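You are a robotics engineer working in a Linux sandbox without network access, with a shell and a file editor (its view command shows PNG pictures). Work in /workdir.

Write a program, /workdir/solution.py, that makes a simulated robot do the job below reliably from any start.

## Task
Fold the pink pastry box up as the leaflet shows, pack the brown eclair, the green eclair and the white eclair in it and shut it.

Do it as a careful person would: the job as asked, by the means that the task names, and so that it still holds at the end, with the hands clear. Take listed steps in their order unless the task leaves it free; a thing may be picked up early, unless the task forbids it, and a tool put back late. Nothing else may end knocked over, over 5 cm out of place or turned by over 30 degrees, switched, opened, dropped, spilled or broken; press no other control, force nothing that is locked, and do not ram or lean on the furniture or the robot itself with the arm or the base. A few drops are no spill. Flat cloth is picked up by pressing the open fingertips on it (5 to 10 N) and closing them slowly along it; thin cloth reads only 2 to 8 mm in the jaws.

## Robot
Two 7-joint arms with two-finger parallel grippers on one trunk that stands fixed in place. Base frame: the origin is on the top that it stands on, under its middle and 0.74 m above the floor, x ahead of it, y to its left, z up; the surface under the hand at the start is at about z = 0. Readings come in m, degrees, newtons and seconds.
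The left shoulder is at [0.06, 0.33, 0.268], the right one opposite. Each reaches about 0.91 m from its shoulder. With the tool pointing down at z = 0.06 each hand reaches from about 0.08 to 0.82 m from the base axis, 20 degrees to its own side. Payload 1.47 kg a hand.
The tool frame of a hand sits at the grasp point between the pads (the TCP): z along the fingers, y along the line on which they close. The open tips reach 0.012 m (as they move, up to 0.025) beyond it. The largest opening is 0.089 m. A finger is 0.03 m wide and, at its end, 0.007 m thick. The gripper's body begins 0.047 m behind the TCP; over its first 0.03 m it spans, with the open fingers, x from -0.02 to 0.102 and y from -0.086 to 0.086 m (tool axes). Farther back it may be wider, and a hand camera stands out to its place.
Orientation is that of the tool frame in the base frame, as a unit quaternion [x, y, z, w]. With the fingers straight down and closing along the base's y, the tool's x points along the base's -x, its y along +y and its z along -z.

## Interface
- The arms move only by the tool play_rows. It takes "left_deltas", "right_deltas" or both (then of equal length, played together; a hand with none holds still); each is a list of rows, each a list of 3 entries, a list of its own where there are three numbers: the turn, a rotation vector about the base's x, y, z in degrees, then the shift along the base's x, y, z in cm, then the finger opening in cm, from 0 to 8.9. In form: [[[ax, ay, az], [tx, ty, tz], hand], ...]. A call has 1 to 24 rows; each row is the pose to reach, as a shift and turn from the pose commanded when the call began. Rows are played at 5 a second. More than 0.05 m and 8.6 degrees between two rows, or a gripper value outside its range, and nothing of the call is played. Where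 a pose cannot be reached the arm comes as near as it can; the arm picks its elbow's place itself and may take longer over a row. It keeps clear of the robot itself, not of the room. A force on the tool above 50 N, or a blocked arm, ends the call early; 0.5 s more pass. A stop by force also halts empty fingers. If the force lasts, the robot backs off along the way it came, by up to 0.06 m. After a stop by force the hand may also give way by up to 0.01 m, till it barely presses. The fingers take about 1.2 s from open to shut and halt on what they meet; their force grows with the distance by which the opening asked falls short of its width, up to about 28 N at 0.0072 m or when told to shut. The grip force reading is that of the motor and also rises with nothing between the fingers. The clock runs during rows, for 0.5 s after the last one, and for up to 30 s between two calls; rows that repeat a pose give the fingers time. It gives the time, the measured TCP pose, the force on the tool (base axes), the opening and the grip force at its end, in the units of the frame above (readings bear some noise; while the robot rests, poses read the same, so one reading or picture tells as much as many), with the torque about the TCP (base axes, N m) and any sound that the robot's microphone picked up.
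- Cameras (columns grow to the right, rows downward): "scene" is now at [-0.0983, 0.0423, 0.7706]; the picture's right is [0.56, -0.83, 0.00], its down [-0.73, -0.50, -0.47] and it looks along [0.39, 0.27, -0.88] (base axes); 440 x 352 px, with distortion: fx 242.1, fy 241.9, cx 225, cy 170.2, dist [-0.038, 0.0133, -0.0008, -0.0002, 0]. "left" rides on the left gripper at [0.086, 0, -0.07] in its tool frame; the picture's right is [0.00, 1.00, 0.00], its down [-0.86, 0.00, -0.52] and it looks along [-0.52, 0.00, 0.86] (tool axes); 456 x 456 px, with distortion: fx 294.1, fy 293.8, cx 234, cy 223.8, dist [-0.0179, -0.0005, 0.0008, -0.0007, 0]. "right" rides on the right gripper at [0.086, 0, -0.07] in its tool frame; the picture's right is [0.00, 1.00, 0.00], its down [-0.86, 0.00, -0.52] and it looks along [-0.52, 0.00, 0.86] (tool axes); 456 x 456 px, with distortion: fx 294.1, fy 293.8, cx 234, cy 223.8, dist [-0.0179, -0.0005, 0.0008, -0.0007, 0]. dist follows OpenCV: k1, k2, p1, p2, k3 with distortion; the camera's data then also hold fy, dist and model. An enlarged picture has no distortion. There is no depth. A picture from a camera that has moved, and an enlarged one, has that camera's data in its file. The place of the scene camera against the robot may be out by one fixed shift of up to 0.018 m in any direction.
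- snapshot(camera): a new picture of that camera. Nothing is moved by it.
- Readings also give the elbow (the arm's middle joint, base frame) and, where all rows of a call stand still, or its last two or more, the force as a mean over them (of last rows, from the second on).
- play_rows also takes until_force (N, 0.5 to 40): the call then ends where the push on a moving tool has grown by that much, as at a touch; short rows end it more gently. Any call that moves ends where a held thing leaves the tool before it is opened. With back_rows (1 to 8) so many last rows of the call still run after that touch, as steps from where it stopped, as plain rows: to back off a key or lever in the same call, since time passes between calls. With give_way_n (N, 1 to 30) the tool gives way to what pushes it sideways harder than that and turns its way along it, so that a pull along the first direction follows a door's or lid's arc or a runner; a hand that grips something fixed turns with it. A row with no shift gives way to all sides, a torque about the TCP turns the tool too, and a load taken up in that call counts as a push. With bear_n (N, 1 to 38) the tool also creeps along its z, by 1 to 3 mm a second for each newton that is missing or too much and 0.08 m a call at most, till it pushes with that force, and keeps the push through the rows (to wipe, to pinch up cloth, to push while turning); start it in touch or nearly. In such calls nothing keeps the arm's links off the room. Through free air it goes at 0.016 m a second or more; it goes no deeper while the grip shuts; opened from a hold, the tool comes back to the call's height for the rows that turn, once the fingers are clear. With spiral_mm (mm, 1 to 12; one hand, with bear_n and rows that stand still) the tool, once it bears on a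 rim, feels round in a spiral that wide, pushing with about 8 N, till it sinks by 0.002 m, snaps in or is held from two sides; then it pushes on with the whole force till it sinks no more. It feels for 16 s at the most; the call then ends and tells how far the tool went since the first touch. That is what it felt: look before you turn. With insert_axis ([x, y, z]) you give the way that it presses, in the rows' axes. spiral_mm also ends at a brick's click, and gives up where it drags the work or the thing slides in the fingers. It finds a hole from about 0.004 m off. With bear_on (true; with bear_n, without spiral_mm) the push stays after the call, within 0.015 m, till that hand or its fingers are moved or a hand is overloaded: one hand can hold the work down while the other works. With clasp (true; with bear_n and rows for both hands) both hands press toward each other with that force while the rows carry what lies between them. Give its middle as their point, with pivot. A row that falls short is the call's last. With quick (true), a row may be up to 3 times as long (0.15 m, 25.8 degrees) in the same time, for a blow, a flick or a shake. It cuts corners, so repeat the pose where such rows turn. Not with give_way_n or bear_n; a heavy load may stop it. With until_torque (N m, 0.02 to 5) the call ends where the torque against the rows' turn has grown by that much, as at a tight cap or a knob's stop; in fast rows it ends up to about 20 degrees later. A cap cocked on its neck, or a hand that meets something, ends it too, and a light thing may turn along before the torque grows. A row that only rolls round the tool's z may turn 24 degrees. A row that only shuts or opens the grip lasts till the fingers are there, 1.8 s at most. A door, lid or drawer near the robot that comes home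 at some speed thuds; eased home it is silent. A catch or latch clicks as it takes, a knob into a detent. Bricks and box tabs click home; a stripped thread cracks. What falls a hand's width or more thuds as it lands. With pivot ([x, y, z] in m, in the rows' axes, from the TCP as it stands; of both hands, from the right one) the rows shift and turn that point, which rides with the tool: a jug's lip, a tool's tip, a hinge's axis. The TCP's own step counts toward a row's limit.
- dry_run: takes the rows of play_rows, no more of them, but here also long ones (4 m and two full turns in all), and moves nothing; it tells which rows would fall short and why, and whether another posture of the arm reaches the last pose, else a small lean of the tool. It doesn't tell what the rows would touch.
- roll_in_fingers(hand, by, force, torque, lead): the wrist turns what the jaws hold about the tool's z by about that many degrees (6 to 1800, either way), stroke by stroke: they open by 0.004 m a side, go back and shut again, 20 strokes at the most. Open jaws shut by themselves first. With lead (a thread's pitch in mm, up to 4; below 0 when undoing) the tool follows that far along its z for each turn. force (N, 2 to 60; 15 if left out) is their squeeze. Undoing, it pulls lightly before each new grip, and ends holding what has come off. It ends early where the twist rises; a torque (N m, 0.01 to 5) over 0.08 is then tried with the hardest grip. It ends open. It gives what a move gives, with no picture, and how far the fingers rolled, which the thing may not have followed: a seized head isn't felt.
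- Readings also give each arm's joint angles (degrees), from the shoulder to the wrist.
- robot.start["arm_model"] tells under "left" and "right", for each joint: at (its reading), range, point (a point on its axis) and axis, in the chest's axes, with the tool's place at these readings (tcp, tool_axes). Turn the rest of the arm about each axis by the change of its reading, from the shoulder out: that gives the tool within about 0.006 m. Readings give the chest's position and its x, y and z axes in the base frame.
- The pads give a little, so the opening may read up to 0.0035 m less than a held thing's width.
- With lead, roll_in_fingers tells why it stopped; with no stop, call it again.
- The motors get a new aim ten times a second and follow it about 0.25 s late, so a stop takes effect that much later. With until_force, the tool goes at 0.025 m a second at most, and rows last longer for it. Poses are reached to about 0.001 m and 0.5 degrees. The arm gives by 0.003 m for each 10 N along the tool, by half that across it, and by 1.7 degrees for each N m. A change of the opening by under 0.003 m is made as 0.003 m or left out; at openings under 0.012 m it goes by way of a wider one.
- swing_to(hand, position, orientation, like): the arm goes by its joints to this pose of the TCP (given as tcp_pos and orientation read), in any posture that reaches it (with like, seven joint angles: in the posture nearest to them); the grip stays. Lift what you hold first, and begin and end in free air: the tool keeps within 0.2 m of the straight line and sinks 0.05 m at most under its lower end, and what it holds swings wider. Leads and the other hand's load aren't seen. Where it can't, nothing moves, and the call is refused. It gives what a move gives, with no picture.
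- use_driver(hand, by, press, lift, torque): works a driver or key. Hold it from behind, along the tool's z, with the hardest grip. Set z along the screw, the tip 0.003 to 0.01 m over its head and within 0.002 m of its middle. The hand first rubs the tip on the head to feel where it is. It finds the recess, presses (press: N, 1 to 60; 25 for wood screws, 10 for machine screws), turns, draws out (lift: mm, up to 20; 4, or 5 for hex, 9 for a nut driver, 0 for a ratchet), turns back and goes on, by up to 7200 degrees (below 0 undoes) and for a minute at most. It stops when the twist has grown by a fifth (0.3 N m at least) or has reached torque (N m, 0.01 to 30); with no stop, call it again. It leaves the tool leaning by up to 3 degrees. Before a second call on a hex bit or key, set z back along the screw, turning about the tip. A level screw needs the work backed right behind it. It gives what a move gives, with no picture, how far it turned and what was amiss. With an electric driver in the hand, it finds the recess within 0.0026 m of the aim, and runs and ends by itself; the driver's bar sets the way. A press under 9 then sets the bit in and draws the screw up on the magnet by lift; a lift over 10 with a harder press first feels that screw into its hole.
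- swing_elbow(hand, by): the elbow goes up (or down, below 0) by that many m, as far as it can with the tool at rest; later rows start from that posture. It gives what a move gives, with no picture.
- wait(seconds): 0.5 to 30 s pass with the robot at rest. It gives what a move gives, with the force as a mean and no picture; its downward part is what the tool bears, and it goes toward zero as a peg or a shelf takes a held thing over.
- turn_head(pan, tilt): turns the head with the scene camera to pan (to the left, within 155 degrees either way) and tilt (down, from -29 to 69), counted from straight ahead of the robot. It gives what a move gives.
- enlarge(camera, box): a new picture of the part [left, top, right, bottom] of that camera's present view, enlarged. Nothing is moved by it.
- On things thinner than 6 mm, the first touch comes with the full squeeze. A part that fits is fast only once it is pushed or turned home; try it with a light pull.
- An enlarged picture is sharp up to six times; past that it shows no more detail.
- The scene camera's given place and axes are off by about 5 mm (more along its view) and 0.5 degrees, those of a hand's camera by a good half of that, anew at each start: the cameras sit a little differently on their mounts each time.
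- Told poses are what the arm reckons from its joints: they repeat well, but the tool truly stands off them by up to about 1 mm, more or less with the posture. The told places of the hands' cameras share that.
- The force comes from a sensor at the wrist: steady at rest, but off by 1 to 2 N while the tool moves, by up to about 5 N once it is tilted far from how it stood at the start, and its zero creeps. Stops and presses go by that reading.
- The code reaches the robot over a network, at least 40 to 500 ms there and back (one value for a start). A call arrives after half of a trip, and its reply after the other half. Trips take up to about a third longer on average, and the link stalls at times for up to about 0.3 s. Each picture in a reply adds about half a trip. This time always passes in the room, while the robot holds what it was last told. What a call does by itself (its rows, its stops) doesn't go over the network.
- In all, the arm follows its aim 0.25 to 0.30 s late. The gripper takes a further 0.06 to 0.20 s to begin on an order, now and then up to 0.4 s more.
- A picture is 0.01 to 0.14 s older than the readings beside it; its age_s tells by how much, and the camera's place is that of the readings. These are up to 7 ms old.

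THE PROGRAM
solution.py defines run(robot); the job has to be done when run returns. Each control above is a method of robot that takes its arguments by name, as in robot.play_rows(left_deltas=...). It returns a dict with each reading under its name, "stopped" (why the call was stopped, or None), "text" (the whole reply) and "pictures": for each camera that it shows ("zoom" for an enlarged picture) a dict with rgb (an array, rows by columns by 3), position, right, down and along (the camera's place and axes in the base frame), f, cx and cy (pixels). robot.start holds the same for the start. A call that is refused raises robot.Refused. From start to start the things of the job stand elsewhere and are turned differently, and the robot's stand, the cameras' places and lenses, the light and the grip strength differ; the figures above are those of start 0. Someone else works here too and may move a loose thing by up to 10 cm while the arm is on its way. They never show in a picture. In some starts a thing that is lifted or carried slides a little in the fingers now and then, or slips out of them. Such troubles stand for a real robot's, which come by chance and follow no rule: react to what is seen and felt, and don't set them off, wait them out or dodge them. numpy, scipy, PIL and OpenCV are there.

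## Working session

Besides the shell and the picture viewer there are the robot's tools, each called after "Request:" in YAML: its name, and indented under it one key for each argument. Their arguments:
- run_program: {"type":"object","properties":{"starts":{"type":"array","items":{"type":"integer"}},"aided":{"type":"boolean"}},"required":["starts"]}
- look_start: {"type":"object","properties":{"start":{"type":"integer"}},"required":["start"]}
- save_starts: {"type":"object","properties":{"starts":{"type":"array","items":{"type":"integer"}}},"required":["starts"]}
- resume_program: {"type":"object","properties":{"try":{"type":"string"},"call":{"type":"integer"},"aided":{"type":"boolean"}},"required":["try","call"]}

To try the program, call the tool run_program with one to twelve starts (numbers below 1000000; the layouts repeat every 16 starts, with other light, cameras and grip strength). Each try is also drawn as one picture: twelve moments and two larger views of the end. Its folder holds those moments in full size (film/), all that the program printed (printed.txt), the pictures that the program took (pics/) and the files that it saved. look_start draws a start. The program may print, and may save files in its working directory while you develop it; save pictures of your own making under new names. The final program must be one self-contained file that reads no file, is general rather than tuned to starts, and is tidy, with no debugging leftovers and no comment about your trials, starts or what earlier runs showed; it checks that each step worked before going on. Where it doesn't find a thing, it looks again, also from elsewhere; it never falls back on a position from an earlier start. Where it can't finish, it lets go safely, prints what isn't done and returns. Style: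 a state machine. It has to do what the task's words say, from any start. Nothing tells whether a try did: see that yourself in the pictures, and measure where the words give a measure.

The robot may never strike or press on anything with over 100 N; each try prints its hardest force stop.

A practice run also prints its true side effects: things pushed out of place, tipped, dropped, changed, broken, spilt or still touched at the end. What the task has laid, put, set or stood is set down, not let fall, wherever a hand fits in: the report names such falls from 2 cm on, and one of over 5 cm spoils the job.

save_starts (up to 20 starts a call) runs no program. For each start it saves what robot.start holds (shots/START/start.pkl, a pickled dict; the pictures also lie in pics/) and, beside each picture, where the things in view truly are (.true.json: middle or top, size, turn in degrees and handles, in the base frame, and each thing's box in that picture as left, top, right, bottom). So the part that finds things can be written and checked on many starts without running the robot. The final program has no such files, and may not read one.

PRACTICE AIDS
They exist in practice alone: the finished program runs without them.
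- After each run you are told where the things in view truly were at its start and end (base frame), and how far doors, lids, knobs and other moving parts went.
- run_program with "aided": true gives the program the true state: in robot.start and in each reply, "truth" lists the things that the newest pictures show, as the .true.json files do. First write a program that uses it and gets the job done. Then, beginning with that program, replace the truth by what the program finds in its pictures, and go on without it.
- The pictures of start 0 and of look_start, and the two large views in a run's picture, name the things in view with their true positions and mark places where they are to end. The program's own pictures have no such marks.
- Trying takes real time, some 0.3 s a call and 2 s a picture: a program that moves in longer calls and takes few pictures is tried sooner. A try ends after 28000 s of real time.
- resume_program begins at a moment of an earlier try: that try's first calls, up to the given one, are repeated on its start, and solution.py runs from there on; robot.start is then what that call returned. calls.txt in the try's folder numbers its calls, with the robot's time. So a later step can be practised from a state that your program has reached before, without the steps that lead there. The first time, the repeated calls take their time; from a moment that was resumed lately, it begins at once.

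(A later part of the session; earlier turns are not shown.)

Request:
run_program:
  starts: [0]
  aided: true

```text
start 0: the program ran to its end; ended at 2 s after 7 calls; force stops 0; side effects: none; picture: runs/002_start0/film.png
truly, at the start (base frame, m): pink pastry box middle [0.124, 0.187, 0.002], turned 143.0 degrees; eclair middle [0.293, 0.477, 0.017], turned 42.0 degrees; pink pastry box inside top [0.123, 0.186, 0.003], turned 143.0 degrees; eclair middle [0.34, 0.524, 0.017], turned 45.0 degrees; eclair middle [0.387, 0.57, 0.017], turned 48.0 degrees; leaflet middle [0.281, 0.016, 0.133], turned -132.0 degrees; eclair tray middle [0.34, 0.524, 0.005], turned 45.0 degrees; pink pastry box left front ear middle [0.262, 0.202, 0.002], turned to -0.0 degrees (shut 90.0, open 0.0); pink pastry box left side middle [0.206, 0.126, 0.002], turned to -0.0 degrees (shut 90.0, open 0.0); door lever middle [0.442, 0.953, 0.281], turned to -0.0 degrees (shut 0.0, open 40.0); pink pastry box left back ear middle [0.15, 0.051, 0.002], turned to 0.0 degrees (shut 90.0, open 0.0); pink pastry box inner wall middle [0.215, 0.309, 0.002], turned to 0.0 degrees (shut 90.0, open 0.0)
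truly, at the end (base frame, m): pink pastry box middle [0.124, 0.187, 0.002], turned 143.0 degrees; eclair middle [0.293, 0.477, 0.017], turned 42.0 degrees; pink pastry box inside top [0.123, 0.186, 0.003], turned 143.0 degrees; eclair middle [0.34, 0.524, 0.017], turned 45.0 degrees; eclair middle [0.387, 0.57, 0.017], turned 48.0 degrees; leaflet middle [0.281, 0.016, 0.133], turned -132.0 degrees; eclair tray middle [0.34, 0.524, 0.005], turned 45.0 degrees; pink pastry box left front ear middle [0.262, 0.202, 0.002], turned to -0.0 degrees (shut 90.0, open 0.0); pink pastry box left side middle [0.206, 0.126, 0.002], turned to -0.0 degrees (shut 90.0, open 0.0); door lever middle [0.442, 0.953, 0.281], turned to -0.0 degrees (shut 0.0, open 40.0); pink pastry box left back ear middle [0.15, 0.051, 0.002], turned to 0.0 degrees (shut 90.0, open 0.0); pink pastry box inner wall middle [0.215, 0.309, 0.002], turned to 0.0 degrees (shut 90.0, open 0.0)
truly, parts that move: pink pastry box left front ear turns from 90 (shut) to 0 (open) degrees: -0 at the start, -0 to -0 on the way, -0 at the end; pink pastry box left side turns from 90 (shut) to 0 (open) degrees: -0 at the start, -0 to -0 on the way, -0 at the end; door lever turns from 0 (shut) to 40 (open) degrees: -0 at the start, -0 to -0 on the way, -0 at the end; pink pastry box left back ear turns from 90 (shut) to 0 (open) degrees: 0 at the start, 0 to 0 on the way, 0 at the end; pink pastry box inner wall turns from 90 (shut) to 0 (open) degrees: 0 at the start, 0 to 0 on the way, 0 at the end
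[{"name": "pink pastry box", "centre": [0.124, 0.187, 0.002], "size": [0.153, 0.138, 0.003], "yaw": 143.0, "tilt": 0, "foot_top_z": [0.0, 0.003]}, {"name": "eclair", "centre": [0.293, 0.477, 0.017], "size": [0.034, 0.096, 0.026], "yaw": 42.0, "tilt": 0, "foot_top_z": [0.004, 0.03]}, {"name": "pink pastry box inside", "top": [0.123, 0.186, 0.003], "size": [0.126, 0.101], "yaw": 143.0}, {"name": "eclair", "centre": [0.34, 0.524, 0.017], "size": [0.034, 0.096, 0.026], "yaw": 45.0, "tilt": 0, "foot_top_z": [0.004, 0.03]}, {"name": "eclair", "centre": [0.387, 0.57, 0.017], "size": [0.034, 0.096, 0.026], "yaw": 48.0, "tilt": 0, "foot_top_z": [0.004, 0.03]}, {"name": "leaflet", "centre": [0.281, 0.016, 0.133], "size": [0.42, 0.193, 0.265], "yaw": -132.0, "tilt": 0, "foot_top_z": [0.0, 0.265]}, {"name": "eclair tray", "centre": [0.34, 0.524, 0.005], "size": [0.21, 0.14, 0.01], "yaw": 45.0, "tilt": 0, "foot_top_z": [0.0, 0.01]}, {"name": "pink pastry box left front ear", "centre": [0.262, 0.202, 0.002], "handles": [[0.268, 0.227, 0.002]], "moves": "turns", "axis": [0.8, -0.6, 0.0], "pivot": [0.246, 0.178, 0.002], "now": -0.0, "shut_open": [90.0, 0.0]}, {"name": "pink pastry box left side", "centre": [0.206, 0.126, 0.002], "moves": "turns", "axis": [-0.6, -0.8, 0.0], "pivot": [0.185, 0.141, 0.002], "now": -0.0, "shut_open": [90.0, 0.0]}, {"name": "door lever", "centre": [0.442, 0.953, 0.281], "handles": [[0.365, 0.919, 0.282]], "moves": "turns", "axis": [-0.71, -0.71, 0.0], "pivot": [0.455, 0.911, 0.28], "now": -0.0, "shut_open": [0.0, 40.0]}, {"name": "pink pastry box left back ear", "centre": [0.15, 0.051, 0.002], "handles": [[0.128, 0.039, 0.002]], "moves": "turns", "axis": [-0.8, 0.6, 0.0], "pivot": [0.167, 0.073, 0.002], "now": 0.0, "shut_open": [90.0, 0.0]}, {"name": "pink pastry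 box inner wall", "centre": [0.215, 0.309, 0.002], "handles": [[0.225, 0.323, 0.002]], "moves": "turns", "axis": [0.8, -0.6, 0.0], "pivot": [0.2, 0.289, 0.002], "now": 0.0, "shut_open": [90.0, 0.0]}]
['Refused', 'start']
4.99 times; it has an f, cx and cy of its own
```

```bash
cd /workdir; ls -R runs | head -60; cat runs/002_start0/calls.txt; python3 -c "
import cv2,glob,numpy as np
fs=sorted(glob.glob('runs/002_start0/pics/*zoom*.png'))
for f in fs: print(f,cv2.imread(f).shape)
"
```

```text
runs:
002_start0

runs/002_start0:
calls.txt
film
film.png
pics
printed.txt
solution.py

runs/002_start0/film:
00_0s.png
01_0s.png
02_0s.png
03_0s.png
04_0s.png
05_0s.png
06_2s.png
07_2s.png
08_2s.png
09_2s.png
10_2s.png
11_2s.png

runs/002_start0/pics:
000_left.json
000_left.png
000_right.json
000_right.png
000_scene.json
000_scene.png
001_zoom.json
001_zoom.png
002_zoom.json
002_zoom.png
003_zoom.json
003_zoom.png
004_zoom.json
004_zoom.png
005_zoom.json
005_zoom.png
006_zoom.json
006_zoom.png
007_zoom.json
007_zoom.png
1 0.1 s enlarge
2 0.4 s enlarge
3 0.7 s enlarge
4 1.0 s enlarge
5 1.3 s enlarge
6 1.6 s enlarge
7 1.9 s enlarge
runs/002_start0/pics/001_zoom.png (351, 440, 3)
runs/002_start0/pics/002_zoom.png (351, 440, 3)
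runs/002_start0/pics/003_zoom.png (351, 440, 3)
runs/002_start0/pics/004_zoom.png (351, 440, 3)
runs/002_start0/pics/005_zoom.png (351, 440, 3)
runs/002_start0/pics/006_zoom.png (351, 440, 3)
runs/002_start0/pics/007_zoom.png (351, 440, 3)
```

View /workdir/runs/002_start0/film.png

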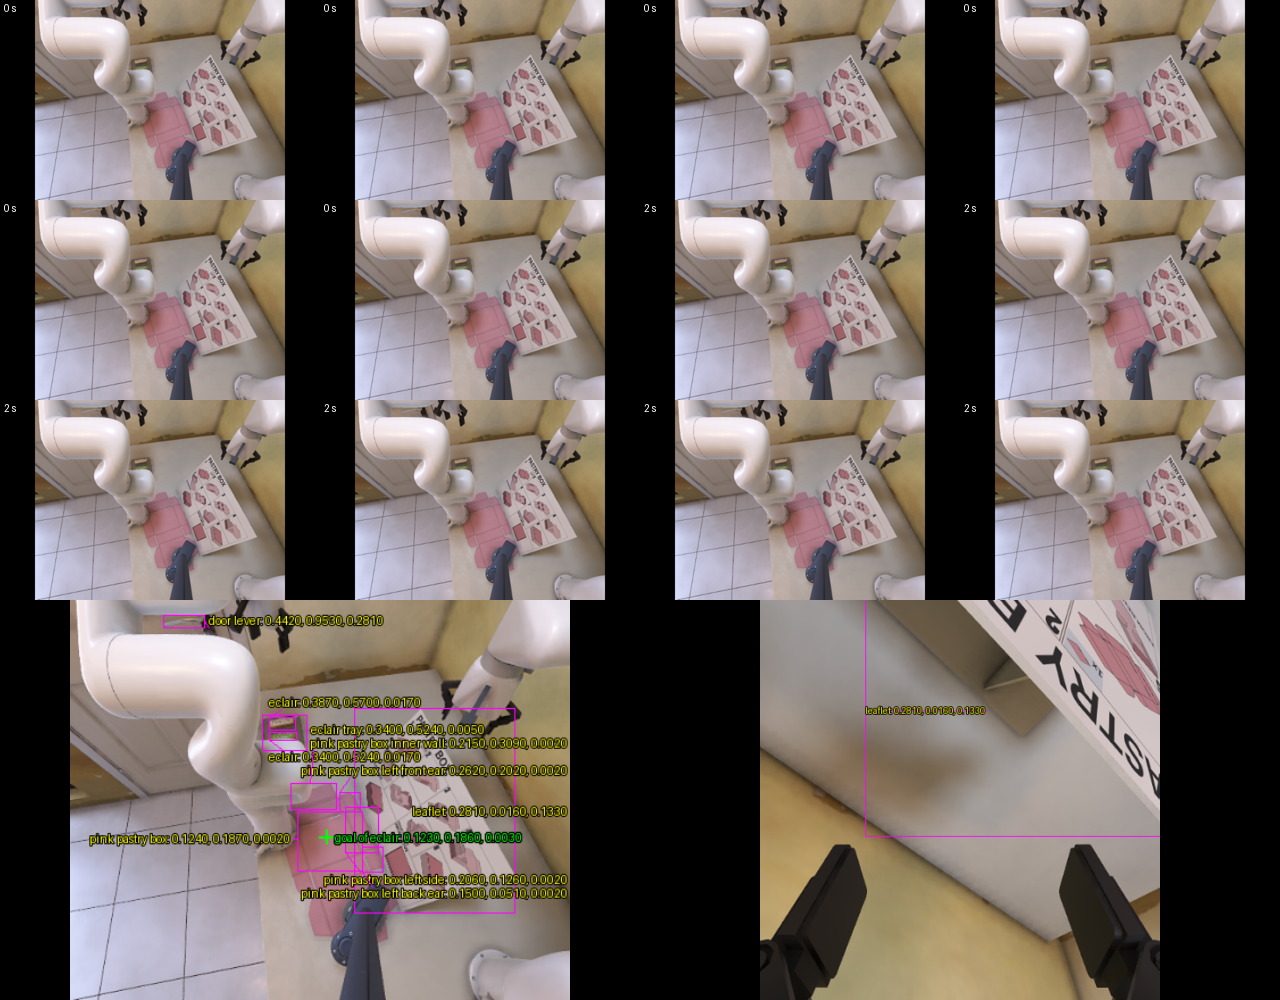

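```bash
cd /workdir; cat > mont.py <<'E'
import sys,cv2,numpy as np
def mont(fs,out,cols=3,scale=1.0):
    ims=[cv2.imread(f) if isinstance(f,str) else f for f in fs]
    h=max(i.shape[0] for i in ims);w=max(i.shape[1] for i in ims)
    rows=(len(ims)+cols-1)//cols
    M=np.zeros((rows*h,cols*w,3),np.uint8)
    for k,(i,f) in enumerate(zip(ims,fs)):
        r,c=divmod(k,cols)
        M[r*h:r*h+i.shape[0],c*w:c*w+i.shape[1]]=i
        if isinstance(f,str): cv2.putText(M,f.split('/')[-1][:-4],(c*w+3,r*h+14),0,0.5,(0,255,255),1)
    if scale!=1: M=cv2.resize(M,None,fx=scale,fy=scale,interpolation=cv2.INTER_CUBIC if scale>1 else cv2.INTER_AREA)
    cv2.imwrite(out,M)
if __name__=='__main__':
    mont(sys.argv[4:],sys.argv[1],int(sys.argv[2]),float(sys.argv[3]))
E
python3 mont.py view/m.png 3 1.4 runs/002_start0/pics/*zoom.png; cat runs/002_start0/pics/002_zoom.json
```

```text
{"position": [-0.0983, 0.0423, 0.7706], "right": [0.5647, -0.8253, 0.0], "down": [-0.7269, -0.4974, -0.4735], "along": [0.3908, 0.2674, -0.8808], "f": 932.4, "cx": -52.2, "cy": 312.4, "age_s": 0.044}
```

View /workdir/view/m.png

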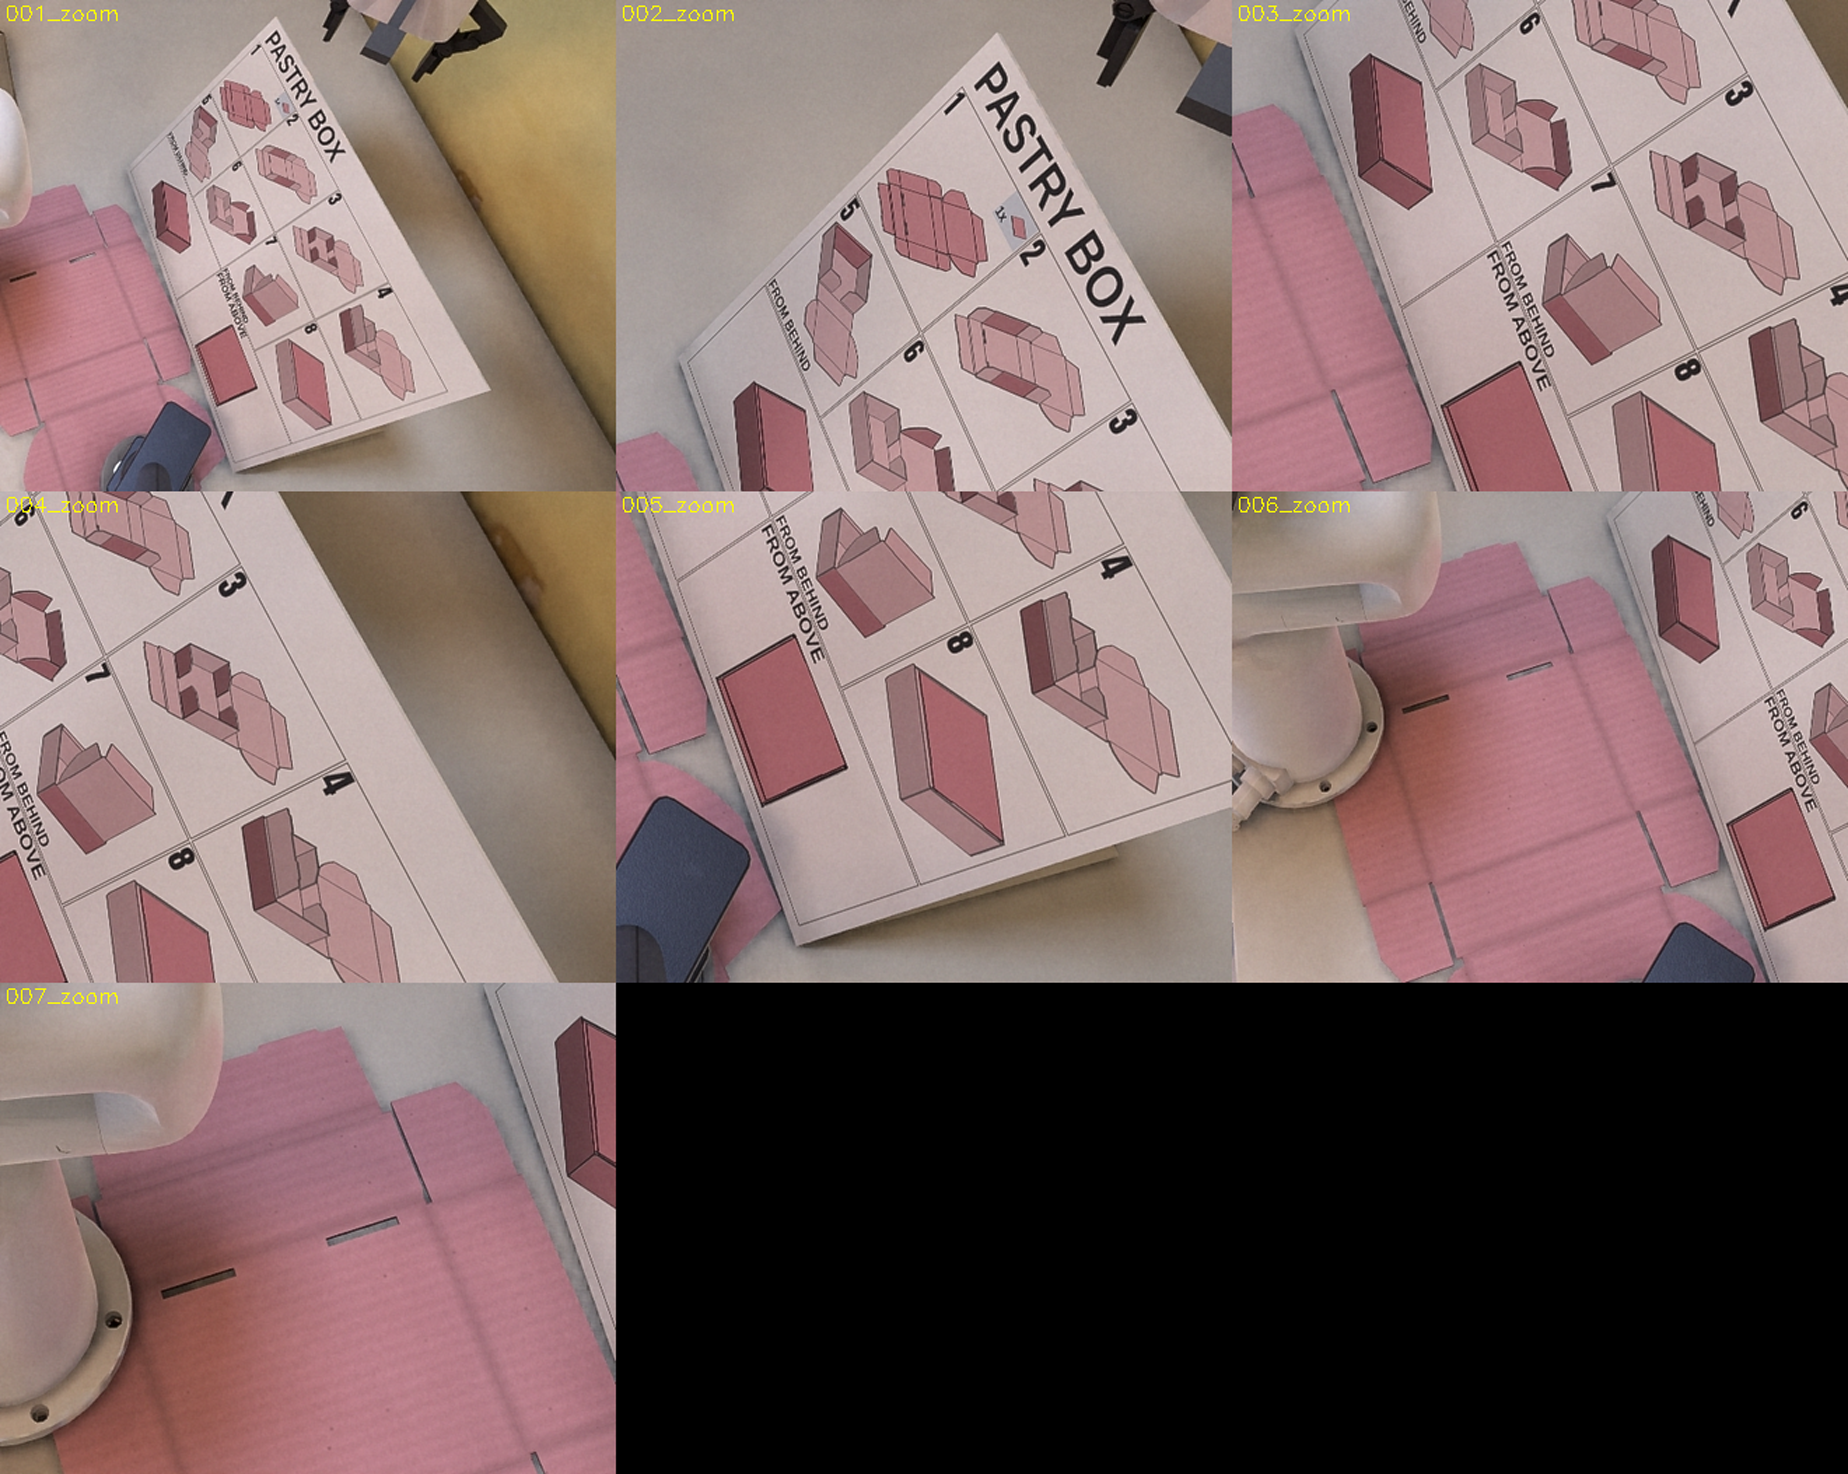

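```bash
cd /workdir; cat > solution.py <<'E'
import json
def run(robot):
    pan=robot.start['head pan, tilt'][0]
    if pan>0:
        for x in range(245,395,50):
            for y in range(90,280,40):
                r=robot.enlarge(camera='scene',box=[x,y,x+60,y+48])
    else:
        for x in range(70,230,50):
            for y in range(150,270,40):
                r=robot.enlarge(camera='scene',box=[x,y,x+60,y+48])
                print(json.dumps(r.get('truth')))
E
```

```text
(no output)
```

Request:
run_program:
  starts: [0,1]
  aided: true

```text
start 0: the program ran to its end; ended at 4 s after 15 calls; force stops 0; side effects: none; picture: runs/003_start0/film.png
truly, at the start (base frame, m): pink pastry box middle [0.124, 0.187, 0.002], turned 143.0 degrees; eclair middle [0.293, 0.477, 0.017], turned 42.0 degrees; pink pastry box inside top [0.123, 0.186, 0.003], turned 143.0 degrees; eclair middle [0.34, 0.524, 0.017], turned 45.0 degrees; eclair middle [0.387, 0.57, 0.017], turned 48.0 degrees; leaflet middle [0.281, 0.016, 0.133], turned -132.0 degrees; eclair tray middle [0.34, 0.524, 0.005], turned 45.0 degrees; pink pastry box left front ear middle [0.262, 0.202, 0.002], turned to -0.0 degrees (shut 90.0, open 0.0); pink pastry box left side middle [0.206, 0.126, 0.002], turned to -0.0 degrees (shut 90.0, open 0.0); door lever middle [0.442, 0.953, 0.281], turned to -0.0 degrees (shut 0.0, open 40.0); pink pastry box left back ear middle [0.15, 0.051, 0.002], turned to 0.0 degrees (shut 90.0, open 0.0); pink pastry box inner wall middle [0.215, 0.309, 0.002], turned to 0.0 degrees (shut 90.0, open 0.0)
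truly, at the end (base frame, m): pink pastry box middle [0.124, 0.187, 0.002], turned 143.0 degrees; eclair middle [0.293, 0.477, 0.017], turned 42.0 degrees; pink pastry box inside top [0.123, 0.186, 0.003], turned 143.0 degrees; eclair middle [0.34, 0.524, 0.017], turned 45.0 degrees; eclair middle [0.387, 0.57, 0.017], turned 48.0 degrees; leaflet middle [0.281, 0.016, 0.133], turned -132.0 degrees; eclair tray middle [0.34, 0.524, 0.005], turned 45.0 degrees; pink pastry box left front ear middle [0.262, 0.202, 0.002], turned to -0.0 degrees (shut 90.0, open 0.0); pink pastry box left side middle [0.206, 0.126, 0.002], turned to -0.0 degrees (shut 90.0, open 0.0); door lever middle [0.442, 0.953, 0.281], turned to -0.0 degrees (shut 0.0, open 40.0); pink pastry box left back ear middle [0.15, 0.051, 0.002], turned to 0.0 degrees (shut 90.0, open 0.0); pink pastry box inner wall middle [0.215, 0.309, 0.002], turned to 0.0 degrees (shut 90.0, open 0.0)
truly, parts that move: pink pastry box left front ear turns from 90 (shut) to 0 (open) degrees: -0 at the start, -0 to -0 on the way, -0 at the end; pink pastry box left side turns from 90 (shut) to 0 (open) degrees: -0 at the start, -0 to -0 on the way, -0 at the end; door lever turns from 0 (shut) to 40 (open) degrees: -0 at the start, -0 to -0 on the way, -0 at the end; pink pastry box left back ear turns from 90 (shut) to 0 (open) degrees: 0 at the start, 0 to 0 on the way, 0 at the end; pink pastry box inner wall turns from 90 (shut) to 0 (open) degrees: 0 at the start, 0 to 0 on the way, 0 at the end

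start 1: the program ran to its end; ended at 4 s after 12 calls; force stops 0; side effects: none; picture: runs/003_start1/film.png
truly, at the start (base frame, m): pink pastry box middle [0.204, -0.129, 0.002], turned -20.0 degrees; eclair middle [0.161, -0.476, 0.017], turned -180.0 degrees; pink pastry box inside top [0.205, -0.128, 0.003], turned -20.0 degrees; eclair middle [0.095, -0.48, 0.017], turned -177.0 degrees; eclair middle [0.029, -0.484, 0.017], turned -174.0 degrees; pink pastry box right back ear middle [0.332, -0.075, 0.002], turned to 0.0 degrees (shut 90.0, open 0.0); pink pastry box right lid wing middle [0.354, 0.016, 0.002], turned to 0.0 degrees (shut 90.0, open 0.0); pink pastry box right side middle [0.301, -0.164, 0.002], turned to -0.0 degrees (shut 90.0, open 0.0); pink pastry box lid middle [0.267, 0.044, 0.002], turned to 0.0 degrees (shut 90.0, open 0.0); pink pastry box back wall middle [0.236, -0.04, 0.002], turned to -0.0 degrees (shut 90.0, open 0.0); pink pastry box lid flap middle [0.296, 0.124, 0.002], turned to 0.0 degrees (shut 90.0, open 0.0); pink pastry box right front ear middle [0.268, -0.253, 0.002], turned to -0.0 degrees (shut 90.0, open 0.0); eclair tray middle [0.095, -0.48, 0.005], turned -177.0 degrees; pink pastry box left lid wing middle [0.182, 0.078, 0.002], turned to 0.0 degrees (shut 90.0, open 0.0); pink pastry box front wall middle [0.172, -0.219, 0.002], turned to -0.0 degrees (shut 90.0, open 0.0); pink pastry box left back ear middle [0.14, -0.006, 0.002], turned to 0.0 degrees (shut 90.0, open 0.0)
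truly, at the end (base frame, m): pink pastry box middle [0.204, -0.129, 0.002], turned -20.0 degrees; eclair middle [0.161, -0.476, 0.017], turned -180.0 degrees; pink pastry box inside top [0.205, -0.128, 0.003], turned -20.0 degrees; eclair middle [0.095, -0.48, 0.017], turned -177.0 degrees; eclair middle [0.029, -0.484, 0.017], turned -174.0 degrees; pink pastry box right back ear middle [0.332, -0.075, 0.002], turned to 0.0 degrees (shut 90.0, open 0.0); pink pastry box right lid wing middle [0.354, 0.016, 0.002], turned to 0.0 degrees (shut 90.0, open 0.0); pink pastry box right side middle [0.301, -0.164, 0.002], turned to -0.0 degrees (shut 90.0, open 0.0); pink pastry box lid middle [0.267, 0.044, 0.002], turned to 0.0 degrees (shut 90.0, open 0.0); pink pastry box back wall middle [0.236, -0.04, 0.002], turned to -0.0 degrees (shut 90.0, open 0.0); pink pastry box lid flap middle [0.296, 0.124, 0.002], turned to 0.0 degrees (shut 90.0, open 0.0); pink pastry box right front ear middle [0.268, -0.253, 0.002], turned to -0.0 degrees (shut 90.0, open 0.0); eclair tray middle [0.095, -0.48, 0.005], turned -177.0 degrees; pink pastry box left lid wing middle [0.182, 0.078, 0.002], turned to 0.0 degrees (shut 90.0, open 0.0); pink pastry box front wall middle [0.172, -0.219, 0.002], turned to -0.0 degrees (shut 90.0, open 0.0); pink pastry box left back ear middle [0.14, -0.006, 0.002], turned to 0.0 degrees (shut 90.0, open 0.0)
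truly, parts that move: pink pastry box right back ear turns from 90 (shut) to 0 (open) degrees: 0 at the start, 0 to 0 on the way, 0 at the end; pink pastry box right lid wing turns from 90 (shut) to 0 (open) degrees: 0 at the start, 0 to 0 on the way, 0 at the end; pink pastry box right side turns from 90 (shut) to 0 (open) degrees: -0 at the start, -0 to -0 on the way, -0 at the end; pink pastry box lid turns from 90 (shut) to 0 (open) degrees: 0 at the start, 0 to 0 on the way, 0 at the end; pink pastry box back wall turns from 90 (shut) to 0 (open) degrees: -0 at the start, -0 to -0 on the way, -0 at the end; pink pastry box lid flap turns from 90 (shut) to 0 (open) degrees: 0 at the start, 0 to 0 on the way, 0 at the end; pink pastry box right front ear turns from 90 (shut) to 0 (open) degrees: -0 at the start, -0 to -0 on the way, -0 at the end; pink pastry box left lid wing turns from 90 (shut) to 0 (open) degrees: 0 at the start, 0 to 0 on the way, 0 at the end
17], "size": [0.034, 0.096, 0.026], "yaw": -177.0, "tilt": 0, "foot_top_z": [0.004, 0.03]}, {"name": "eclair", "centre": [0.029, -0.484, 0.017], "size": [0.034, 0.096, 0.026], "yaw": -174.0, "tilt": 0, "foot_top_z": [0.004, 0.03]}, {"name": "pink pastry box right back ear", "centre": [0.332, -0.075, 0.002], "handles": [[0.336, -0.053, 0.002]], "moves": "turns", "axis": [0.94, -0.34, 0.0], "pivot": [0.323, -0.102, 0.002], "now": 0.0, "shut_open": [90.0, 0.0]}, {"name": "pink pastry box right lid wing", "centre": [0.354, 0.016, 0.002], "handles": [[0.373, 0.022, 0.002]], "moves": "turns", "axis": [-0.34, -0.94, 0.0], "pivot": [0.335, 0.02, 0.002], "now": 0.0, "shut_open": [90.0, 0.0]}, {"name": "pink pastry box right side", "centre": [0.301, -0.164, 0.002], "moves": "turns", "axis": [-0.34, -0.94, 0.0], "pivot":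 [0.276, -0.155, 0.002], "now": -0.0, "shut_open": [90.0, 0.0]}, {"name": "pink pastry box lid", "centre": [0.267, 0.044, 0.002], "moves": "turns", "axis": [0.94, -0.34, 0.0], "pivot": [0.245, -0.016, 0.002], "now": 0.0, "shut_open": [90.0, 0.0]}, {"name": "pink pastry box back wall", "centre": [0.236, -0.04, 0.002], "moves": "turns", "axis": [0.94, -0.34, 0.0], "pivot": [0.228, -0.064, 0.002], "now": -0.0, "shut_open": [90.0, 0.0]}, {"name": "pink pastry box lid flap", "centre": [0.296, 0.124, 0.002], "handles": [[0.3, 0.137, 0.002]], "moves": "turns", "axis": [0.94, -0.34, 0.0], "pivot": [0.288, 0.104, 0.002], "now": 0.0, "shut_open": [90.0, 0.0]}, {"name": "pink pastry box right front ear", "centre": [0.268, -0.253, 0.002], "handles": [[0.257, -0.273, 0.002]], "moves": "turns", "axis": [-0.94, 0.34, 0.0], "pivot": [0.279, -0.226, 0.002], "now": -0.0, "shut_open": [90.0, 0.0]}, {"name": "eclair tray", "centre": [0.095, -0.48, 0.005], "size": [0.21, 0.14, 0.01], "yaw": -177.0, "tilt": 0, "foot_top_z": [0.0, 0.01]}, {"name": "pink pastry box left lid wing", "centre": [0.182, 0.078, 0.002], "handles": [[0.171, 0.094, 0.002]], "moves": "turns", "axis": [0.34, 0.94, 0.0], "pivot": [0.199, 0.068, 0.002], "now": 0.0, "shut_open": [90.0, 0.0]}, {"name": "pink pastry box front wall", "centre": [0.172, -0.219, 0.002], "moves": "turns", "axis": [-0.94, 0.34, 0.0], "pivot": [0.181, -0.195, 0.002], "now": -0.0, "shut_open": [90.0, 0.0]}, {"name": "pink pastry box left back ear", "centre": [0.14, -0.006, 0.002], "handles": [[0.157, 0.011, 0.002]], "moves": "turns", "axis": [0.94, -0.34, 0.0], "pivot": [0.13, -0.033, 0.002], "now": 0.0, "shut_open": [90.0, 0.0]}]
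```

```bash
cd /workdir; cat > util.py <<'E'
import json,glob,numpy as np,cv2
def load(f):
    p=json.load(open(f[:-4]+'.json'))
    p={k:(np.array(v) if isinstance(v,list) else v) for k,v in p.items()}
    p['rgb']=cv2.imread(f)[:,:,::-1].copy()
    return p
def project(p,P):
    d=P-p['position']
    z=d@p['along']; x=d@p['right']/z; y=d@p['down']/z
    if 'dist' in p:
        k1,k2,p1,p2,k3=p['dist']; r2=x*x+y*y; s=1+k1*r2+k2*r2*r2+k3*r2**3
        x,y=x*s+2*p1*x*y+p2*(r2+2*x*x), y*s+p1*(r2+2*y*y)+2*p2*x*y
    return np.stack([p['f']*x+p['cx'],p.get('fy',p['f'])*y+p['cy']],-1),z
def rectify(pics,o,ex,ey,xs,ys):
    X,Y=np.meshgrid(xs,ys)
    P=o+X[...,None]*ex+Y[...,None]*ey
    acc=np.zeros(X.shape+(3,));W=np.zeros(X.shape)
    for p in pics:
        uv,z=project(p,P); uv=uv.astype(np.float32)
        h,w=p['rgb'].shape[:2]
        wt=np.clip(np.minimum(np.minimum(uv[...,0],w-1-uv[...,0]),np.minimum(uv[...,1],h-1-uv[...,1])),0,50)*(z>0)
        acc+=cv2.remap(p['rgb'],uv[...,0],uv[...,1],cv2.INTER_CUBIC)*wt[...,None];W+=wt
    return (acc/np.maximum(W,1e-9)[...,None]).astype(np.uint8)
E
python3 -c "
from util import *
pics=[load(f) for f in sorted(glob.glob('runs/003_start0/pics/*zoom.png'))]
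a=np.radians(-132);ex=np.array([np.cos(a),np.sin(a),0]);n=np.array([-np.sin(a),np.cos(a),0])
t=np.radians(55);ey=n*np.cos(t)+np.array([0,0,np.sin(t)])
im=rectify(pics,np.array([.281,.016,.133]),ex,ey,np.arange(-.22,.22,.00025),np.arange(.17,-.17,-.00025))
cv2.imwrite('view/leaflet.png',im[:,:,::-1])
pics=[load(f) for f in sorted(glob.glob('runs/003_start1/pics/*zoom.png'))]
a=np.radians(-19.7);ex=np.array([np.cos(a),np.sin(a),0]);n=np.array([-np.sin(a),np.cos(a),0])
xs=np.arange(-.16,.16,.0004);ys=np.arange(.31,-.2,-.0004)
im=rectify(pics,np.array([.2043,-.1293,.003]),ex,n,xs,ys)[:,:,::-1].copy()
im=cv2.convertScaleAbs(im,alpha=1.6)
for x in range(-15,16):
    u=int((x/100+.16)/.0004); cv2.line(im,(u,0),(u,12 if x%5 else 25),(0,0,0),1)
for y in range(-19,31):
    v=int((.31-y/100)/.0004); cv2.line(im,(0,v),(12 if y%5 else 25,v),(0,0,0),1)
    if y%5==0: cv2.putText(im,str(y),(26,v+4),0,.4,(0,0,0))
cv2.imwrite('view/blank.png',im)
"
```

```text
(no output)
```

View /workdir/view/leaflet.png

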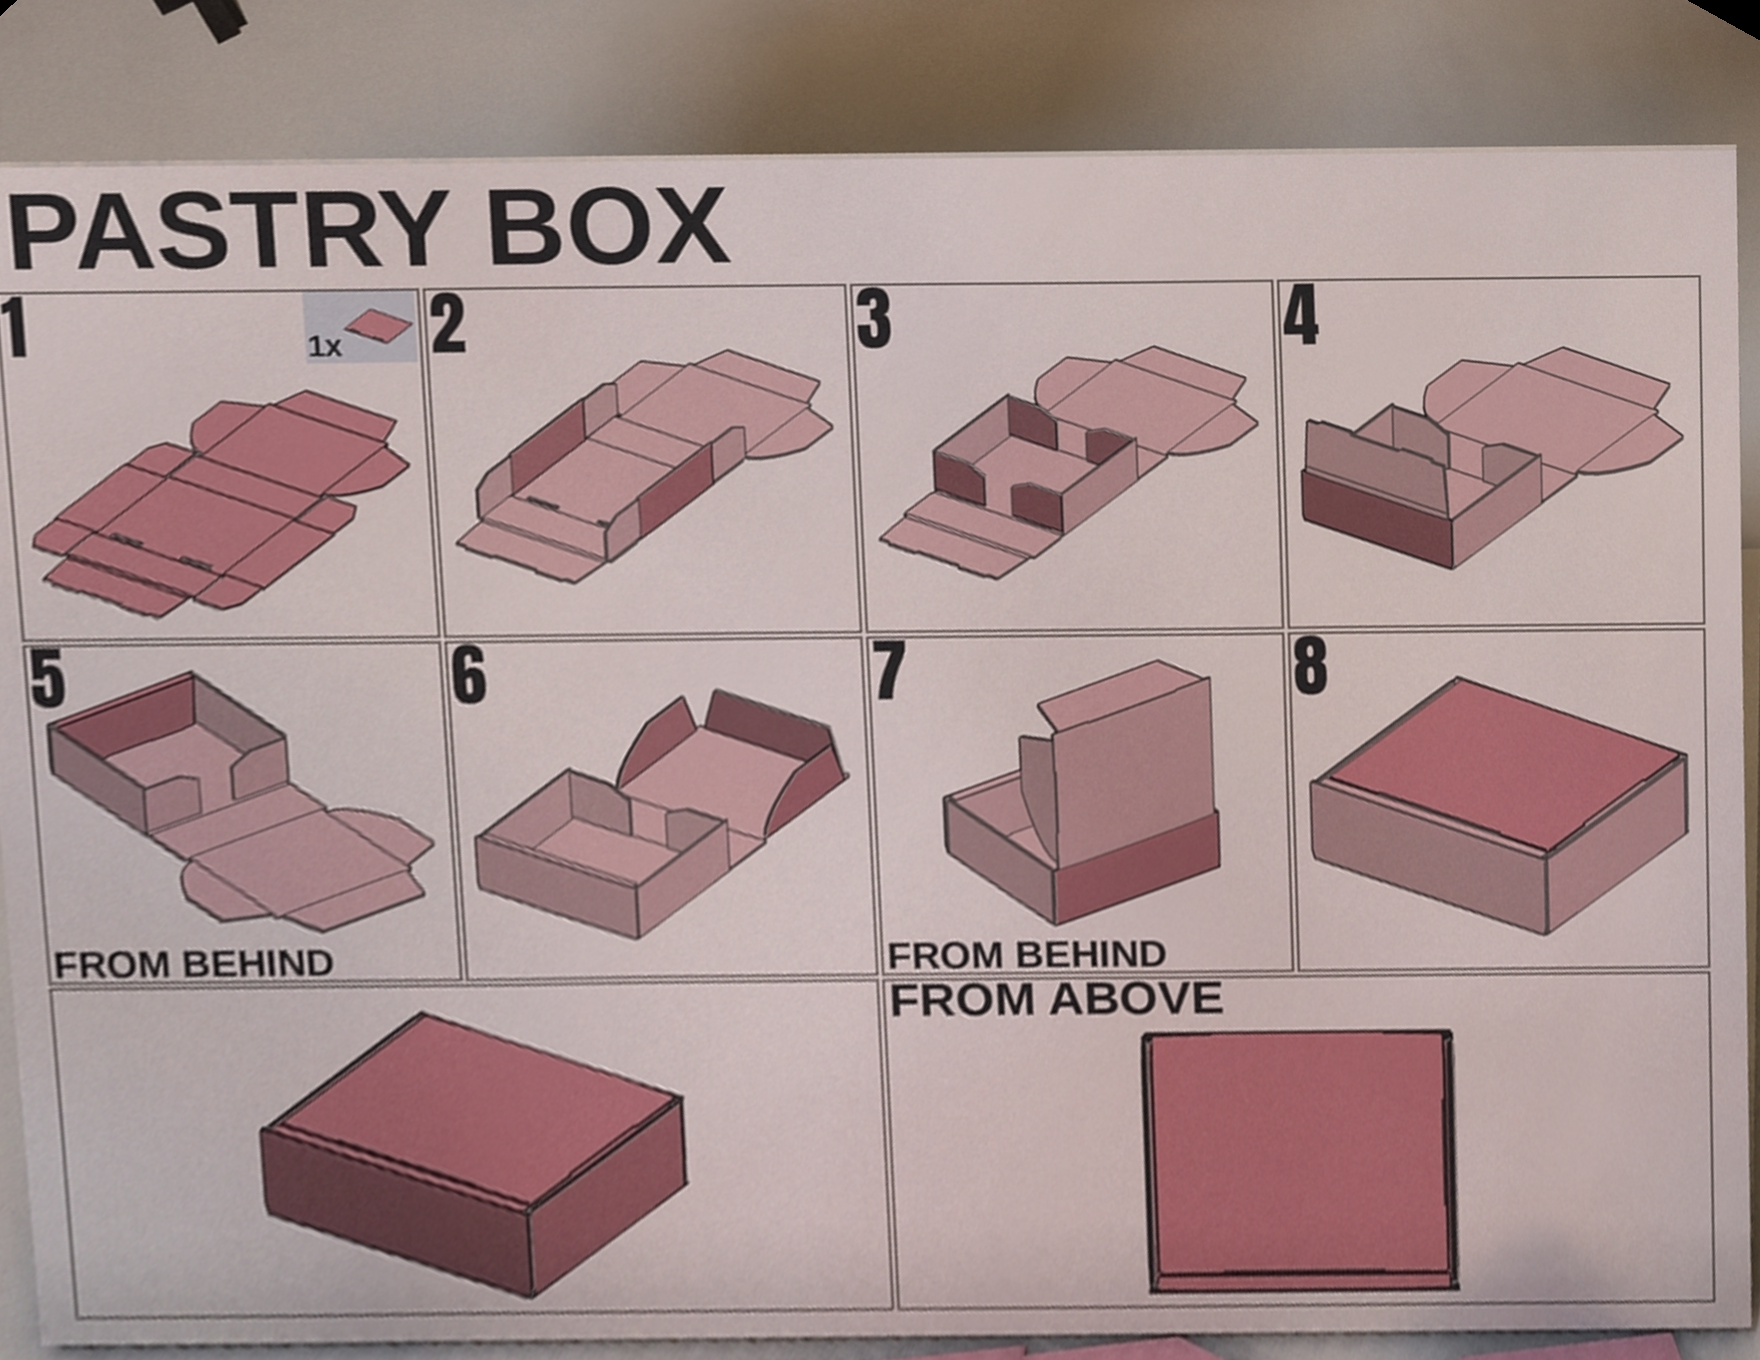

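View /workdir/view/blank.png

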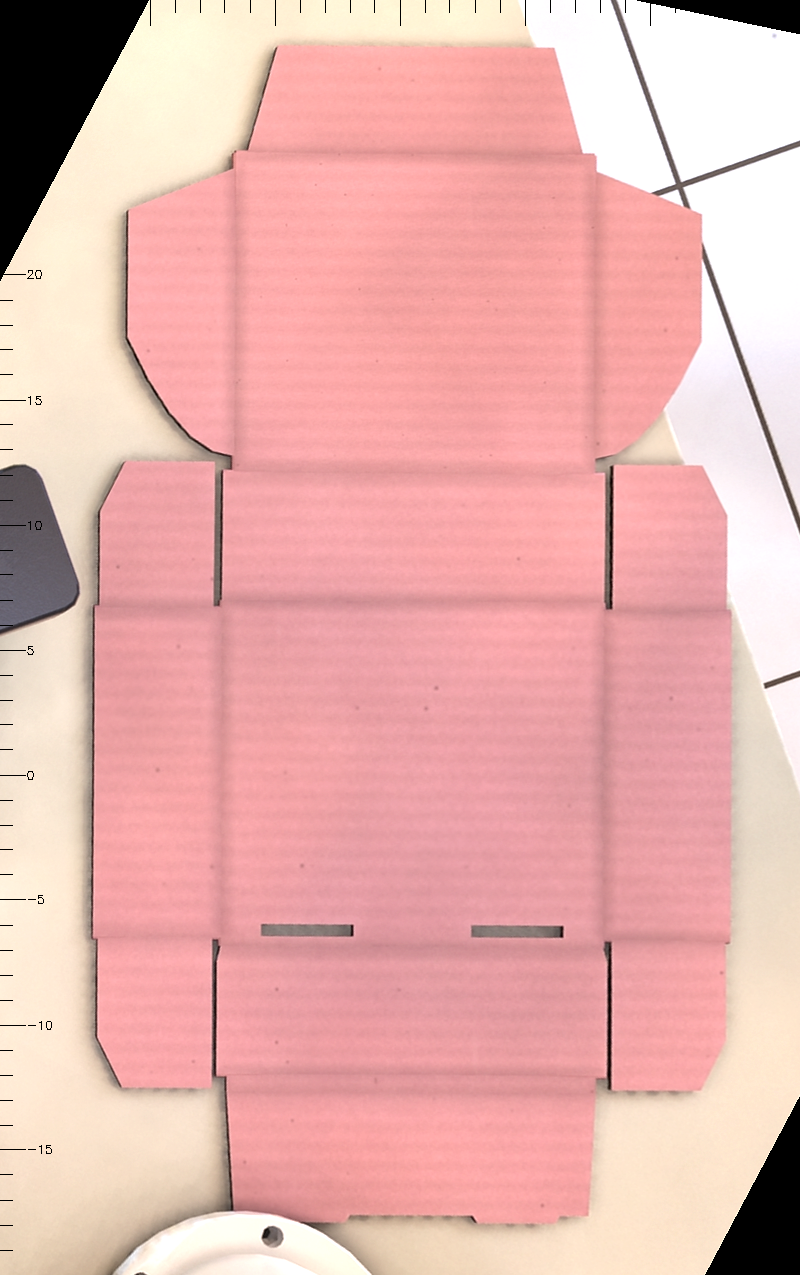

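```bash
cd /workdir; cat > topdown.py <<'E'
from util import *
import pickle,os
ims=[]
res=0.0035
xs=np.arange(.8,-.8,-res); ys=np.arange(.8,-.45,-res)
def px(x,y): return (int((.8-y)/res),int((.8-x)/res))
for s in range(16):
    p=f'shots/{s}/start.pkl'
    if not os.path.exists(p): continue
    d=pickle.load(open(p,'rb'))
    im=rectify([d['pictures']['scene']],np.zeros(3),np.array([0,1.,0]),np.array([1.,0,0]),xs,ys)[:,:,::-1].copy()
    for y in(.33,-.33): cv2.circle(im,px(.06,y),int(.063/res),(255,0,0),1)
    cv2.drawMarker(im,px(0,0),(0,255,0),0,8)
    for f in glob.glob(f'shots/{s}/pics/*.true.json'):
        for t in json.load(open(f))['things']:
            if t['name'] in('leaflet','eclair tray','pink pastry box','eclair'):
                a=np.radians(t['yaw']);R=np.array([[np.cos(a),-np.sin(a)],[np.sin(a),np.cos(a)]])
                c=np.array([[1,1],[1,-1],[-1,-1],[-1,1]])*np.array(t['size'][:2])/2@R.T+t['centre'][:2]
                cv2.polylines(im,[np.array([px(*q) for q in c])],True,(0,255,255),1)
    cv2.putText(im,str(s),(5,25),0,1,(0,0,255),2)
    ims.append(im)
ims+= [ims[0]*0]*2
cv2.imwrite('view/all.png',np.vstack([np.hstack(ims[i*4:i*4+4]) for i in range(4)]))
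E
python3 topdown.py
```

```text
(no output)
```

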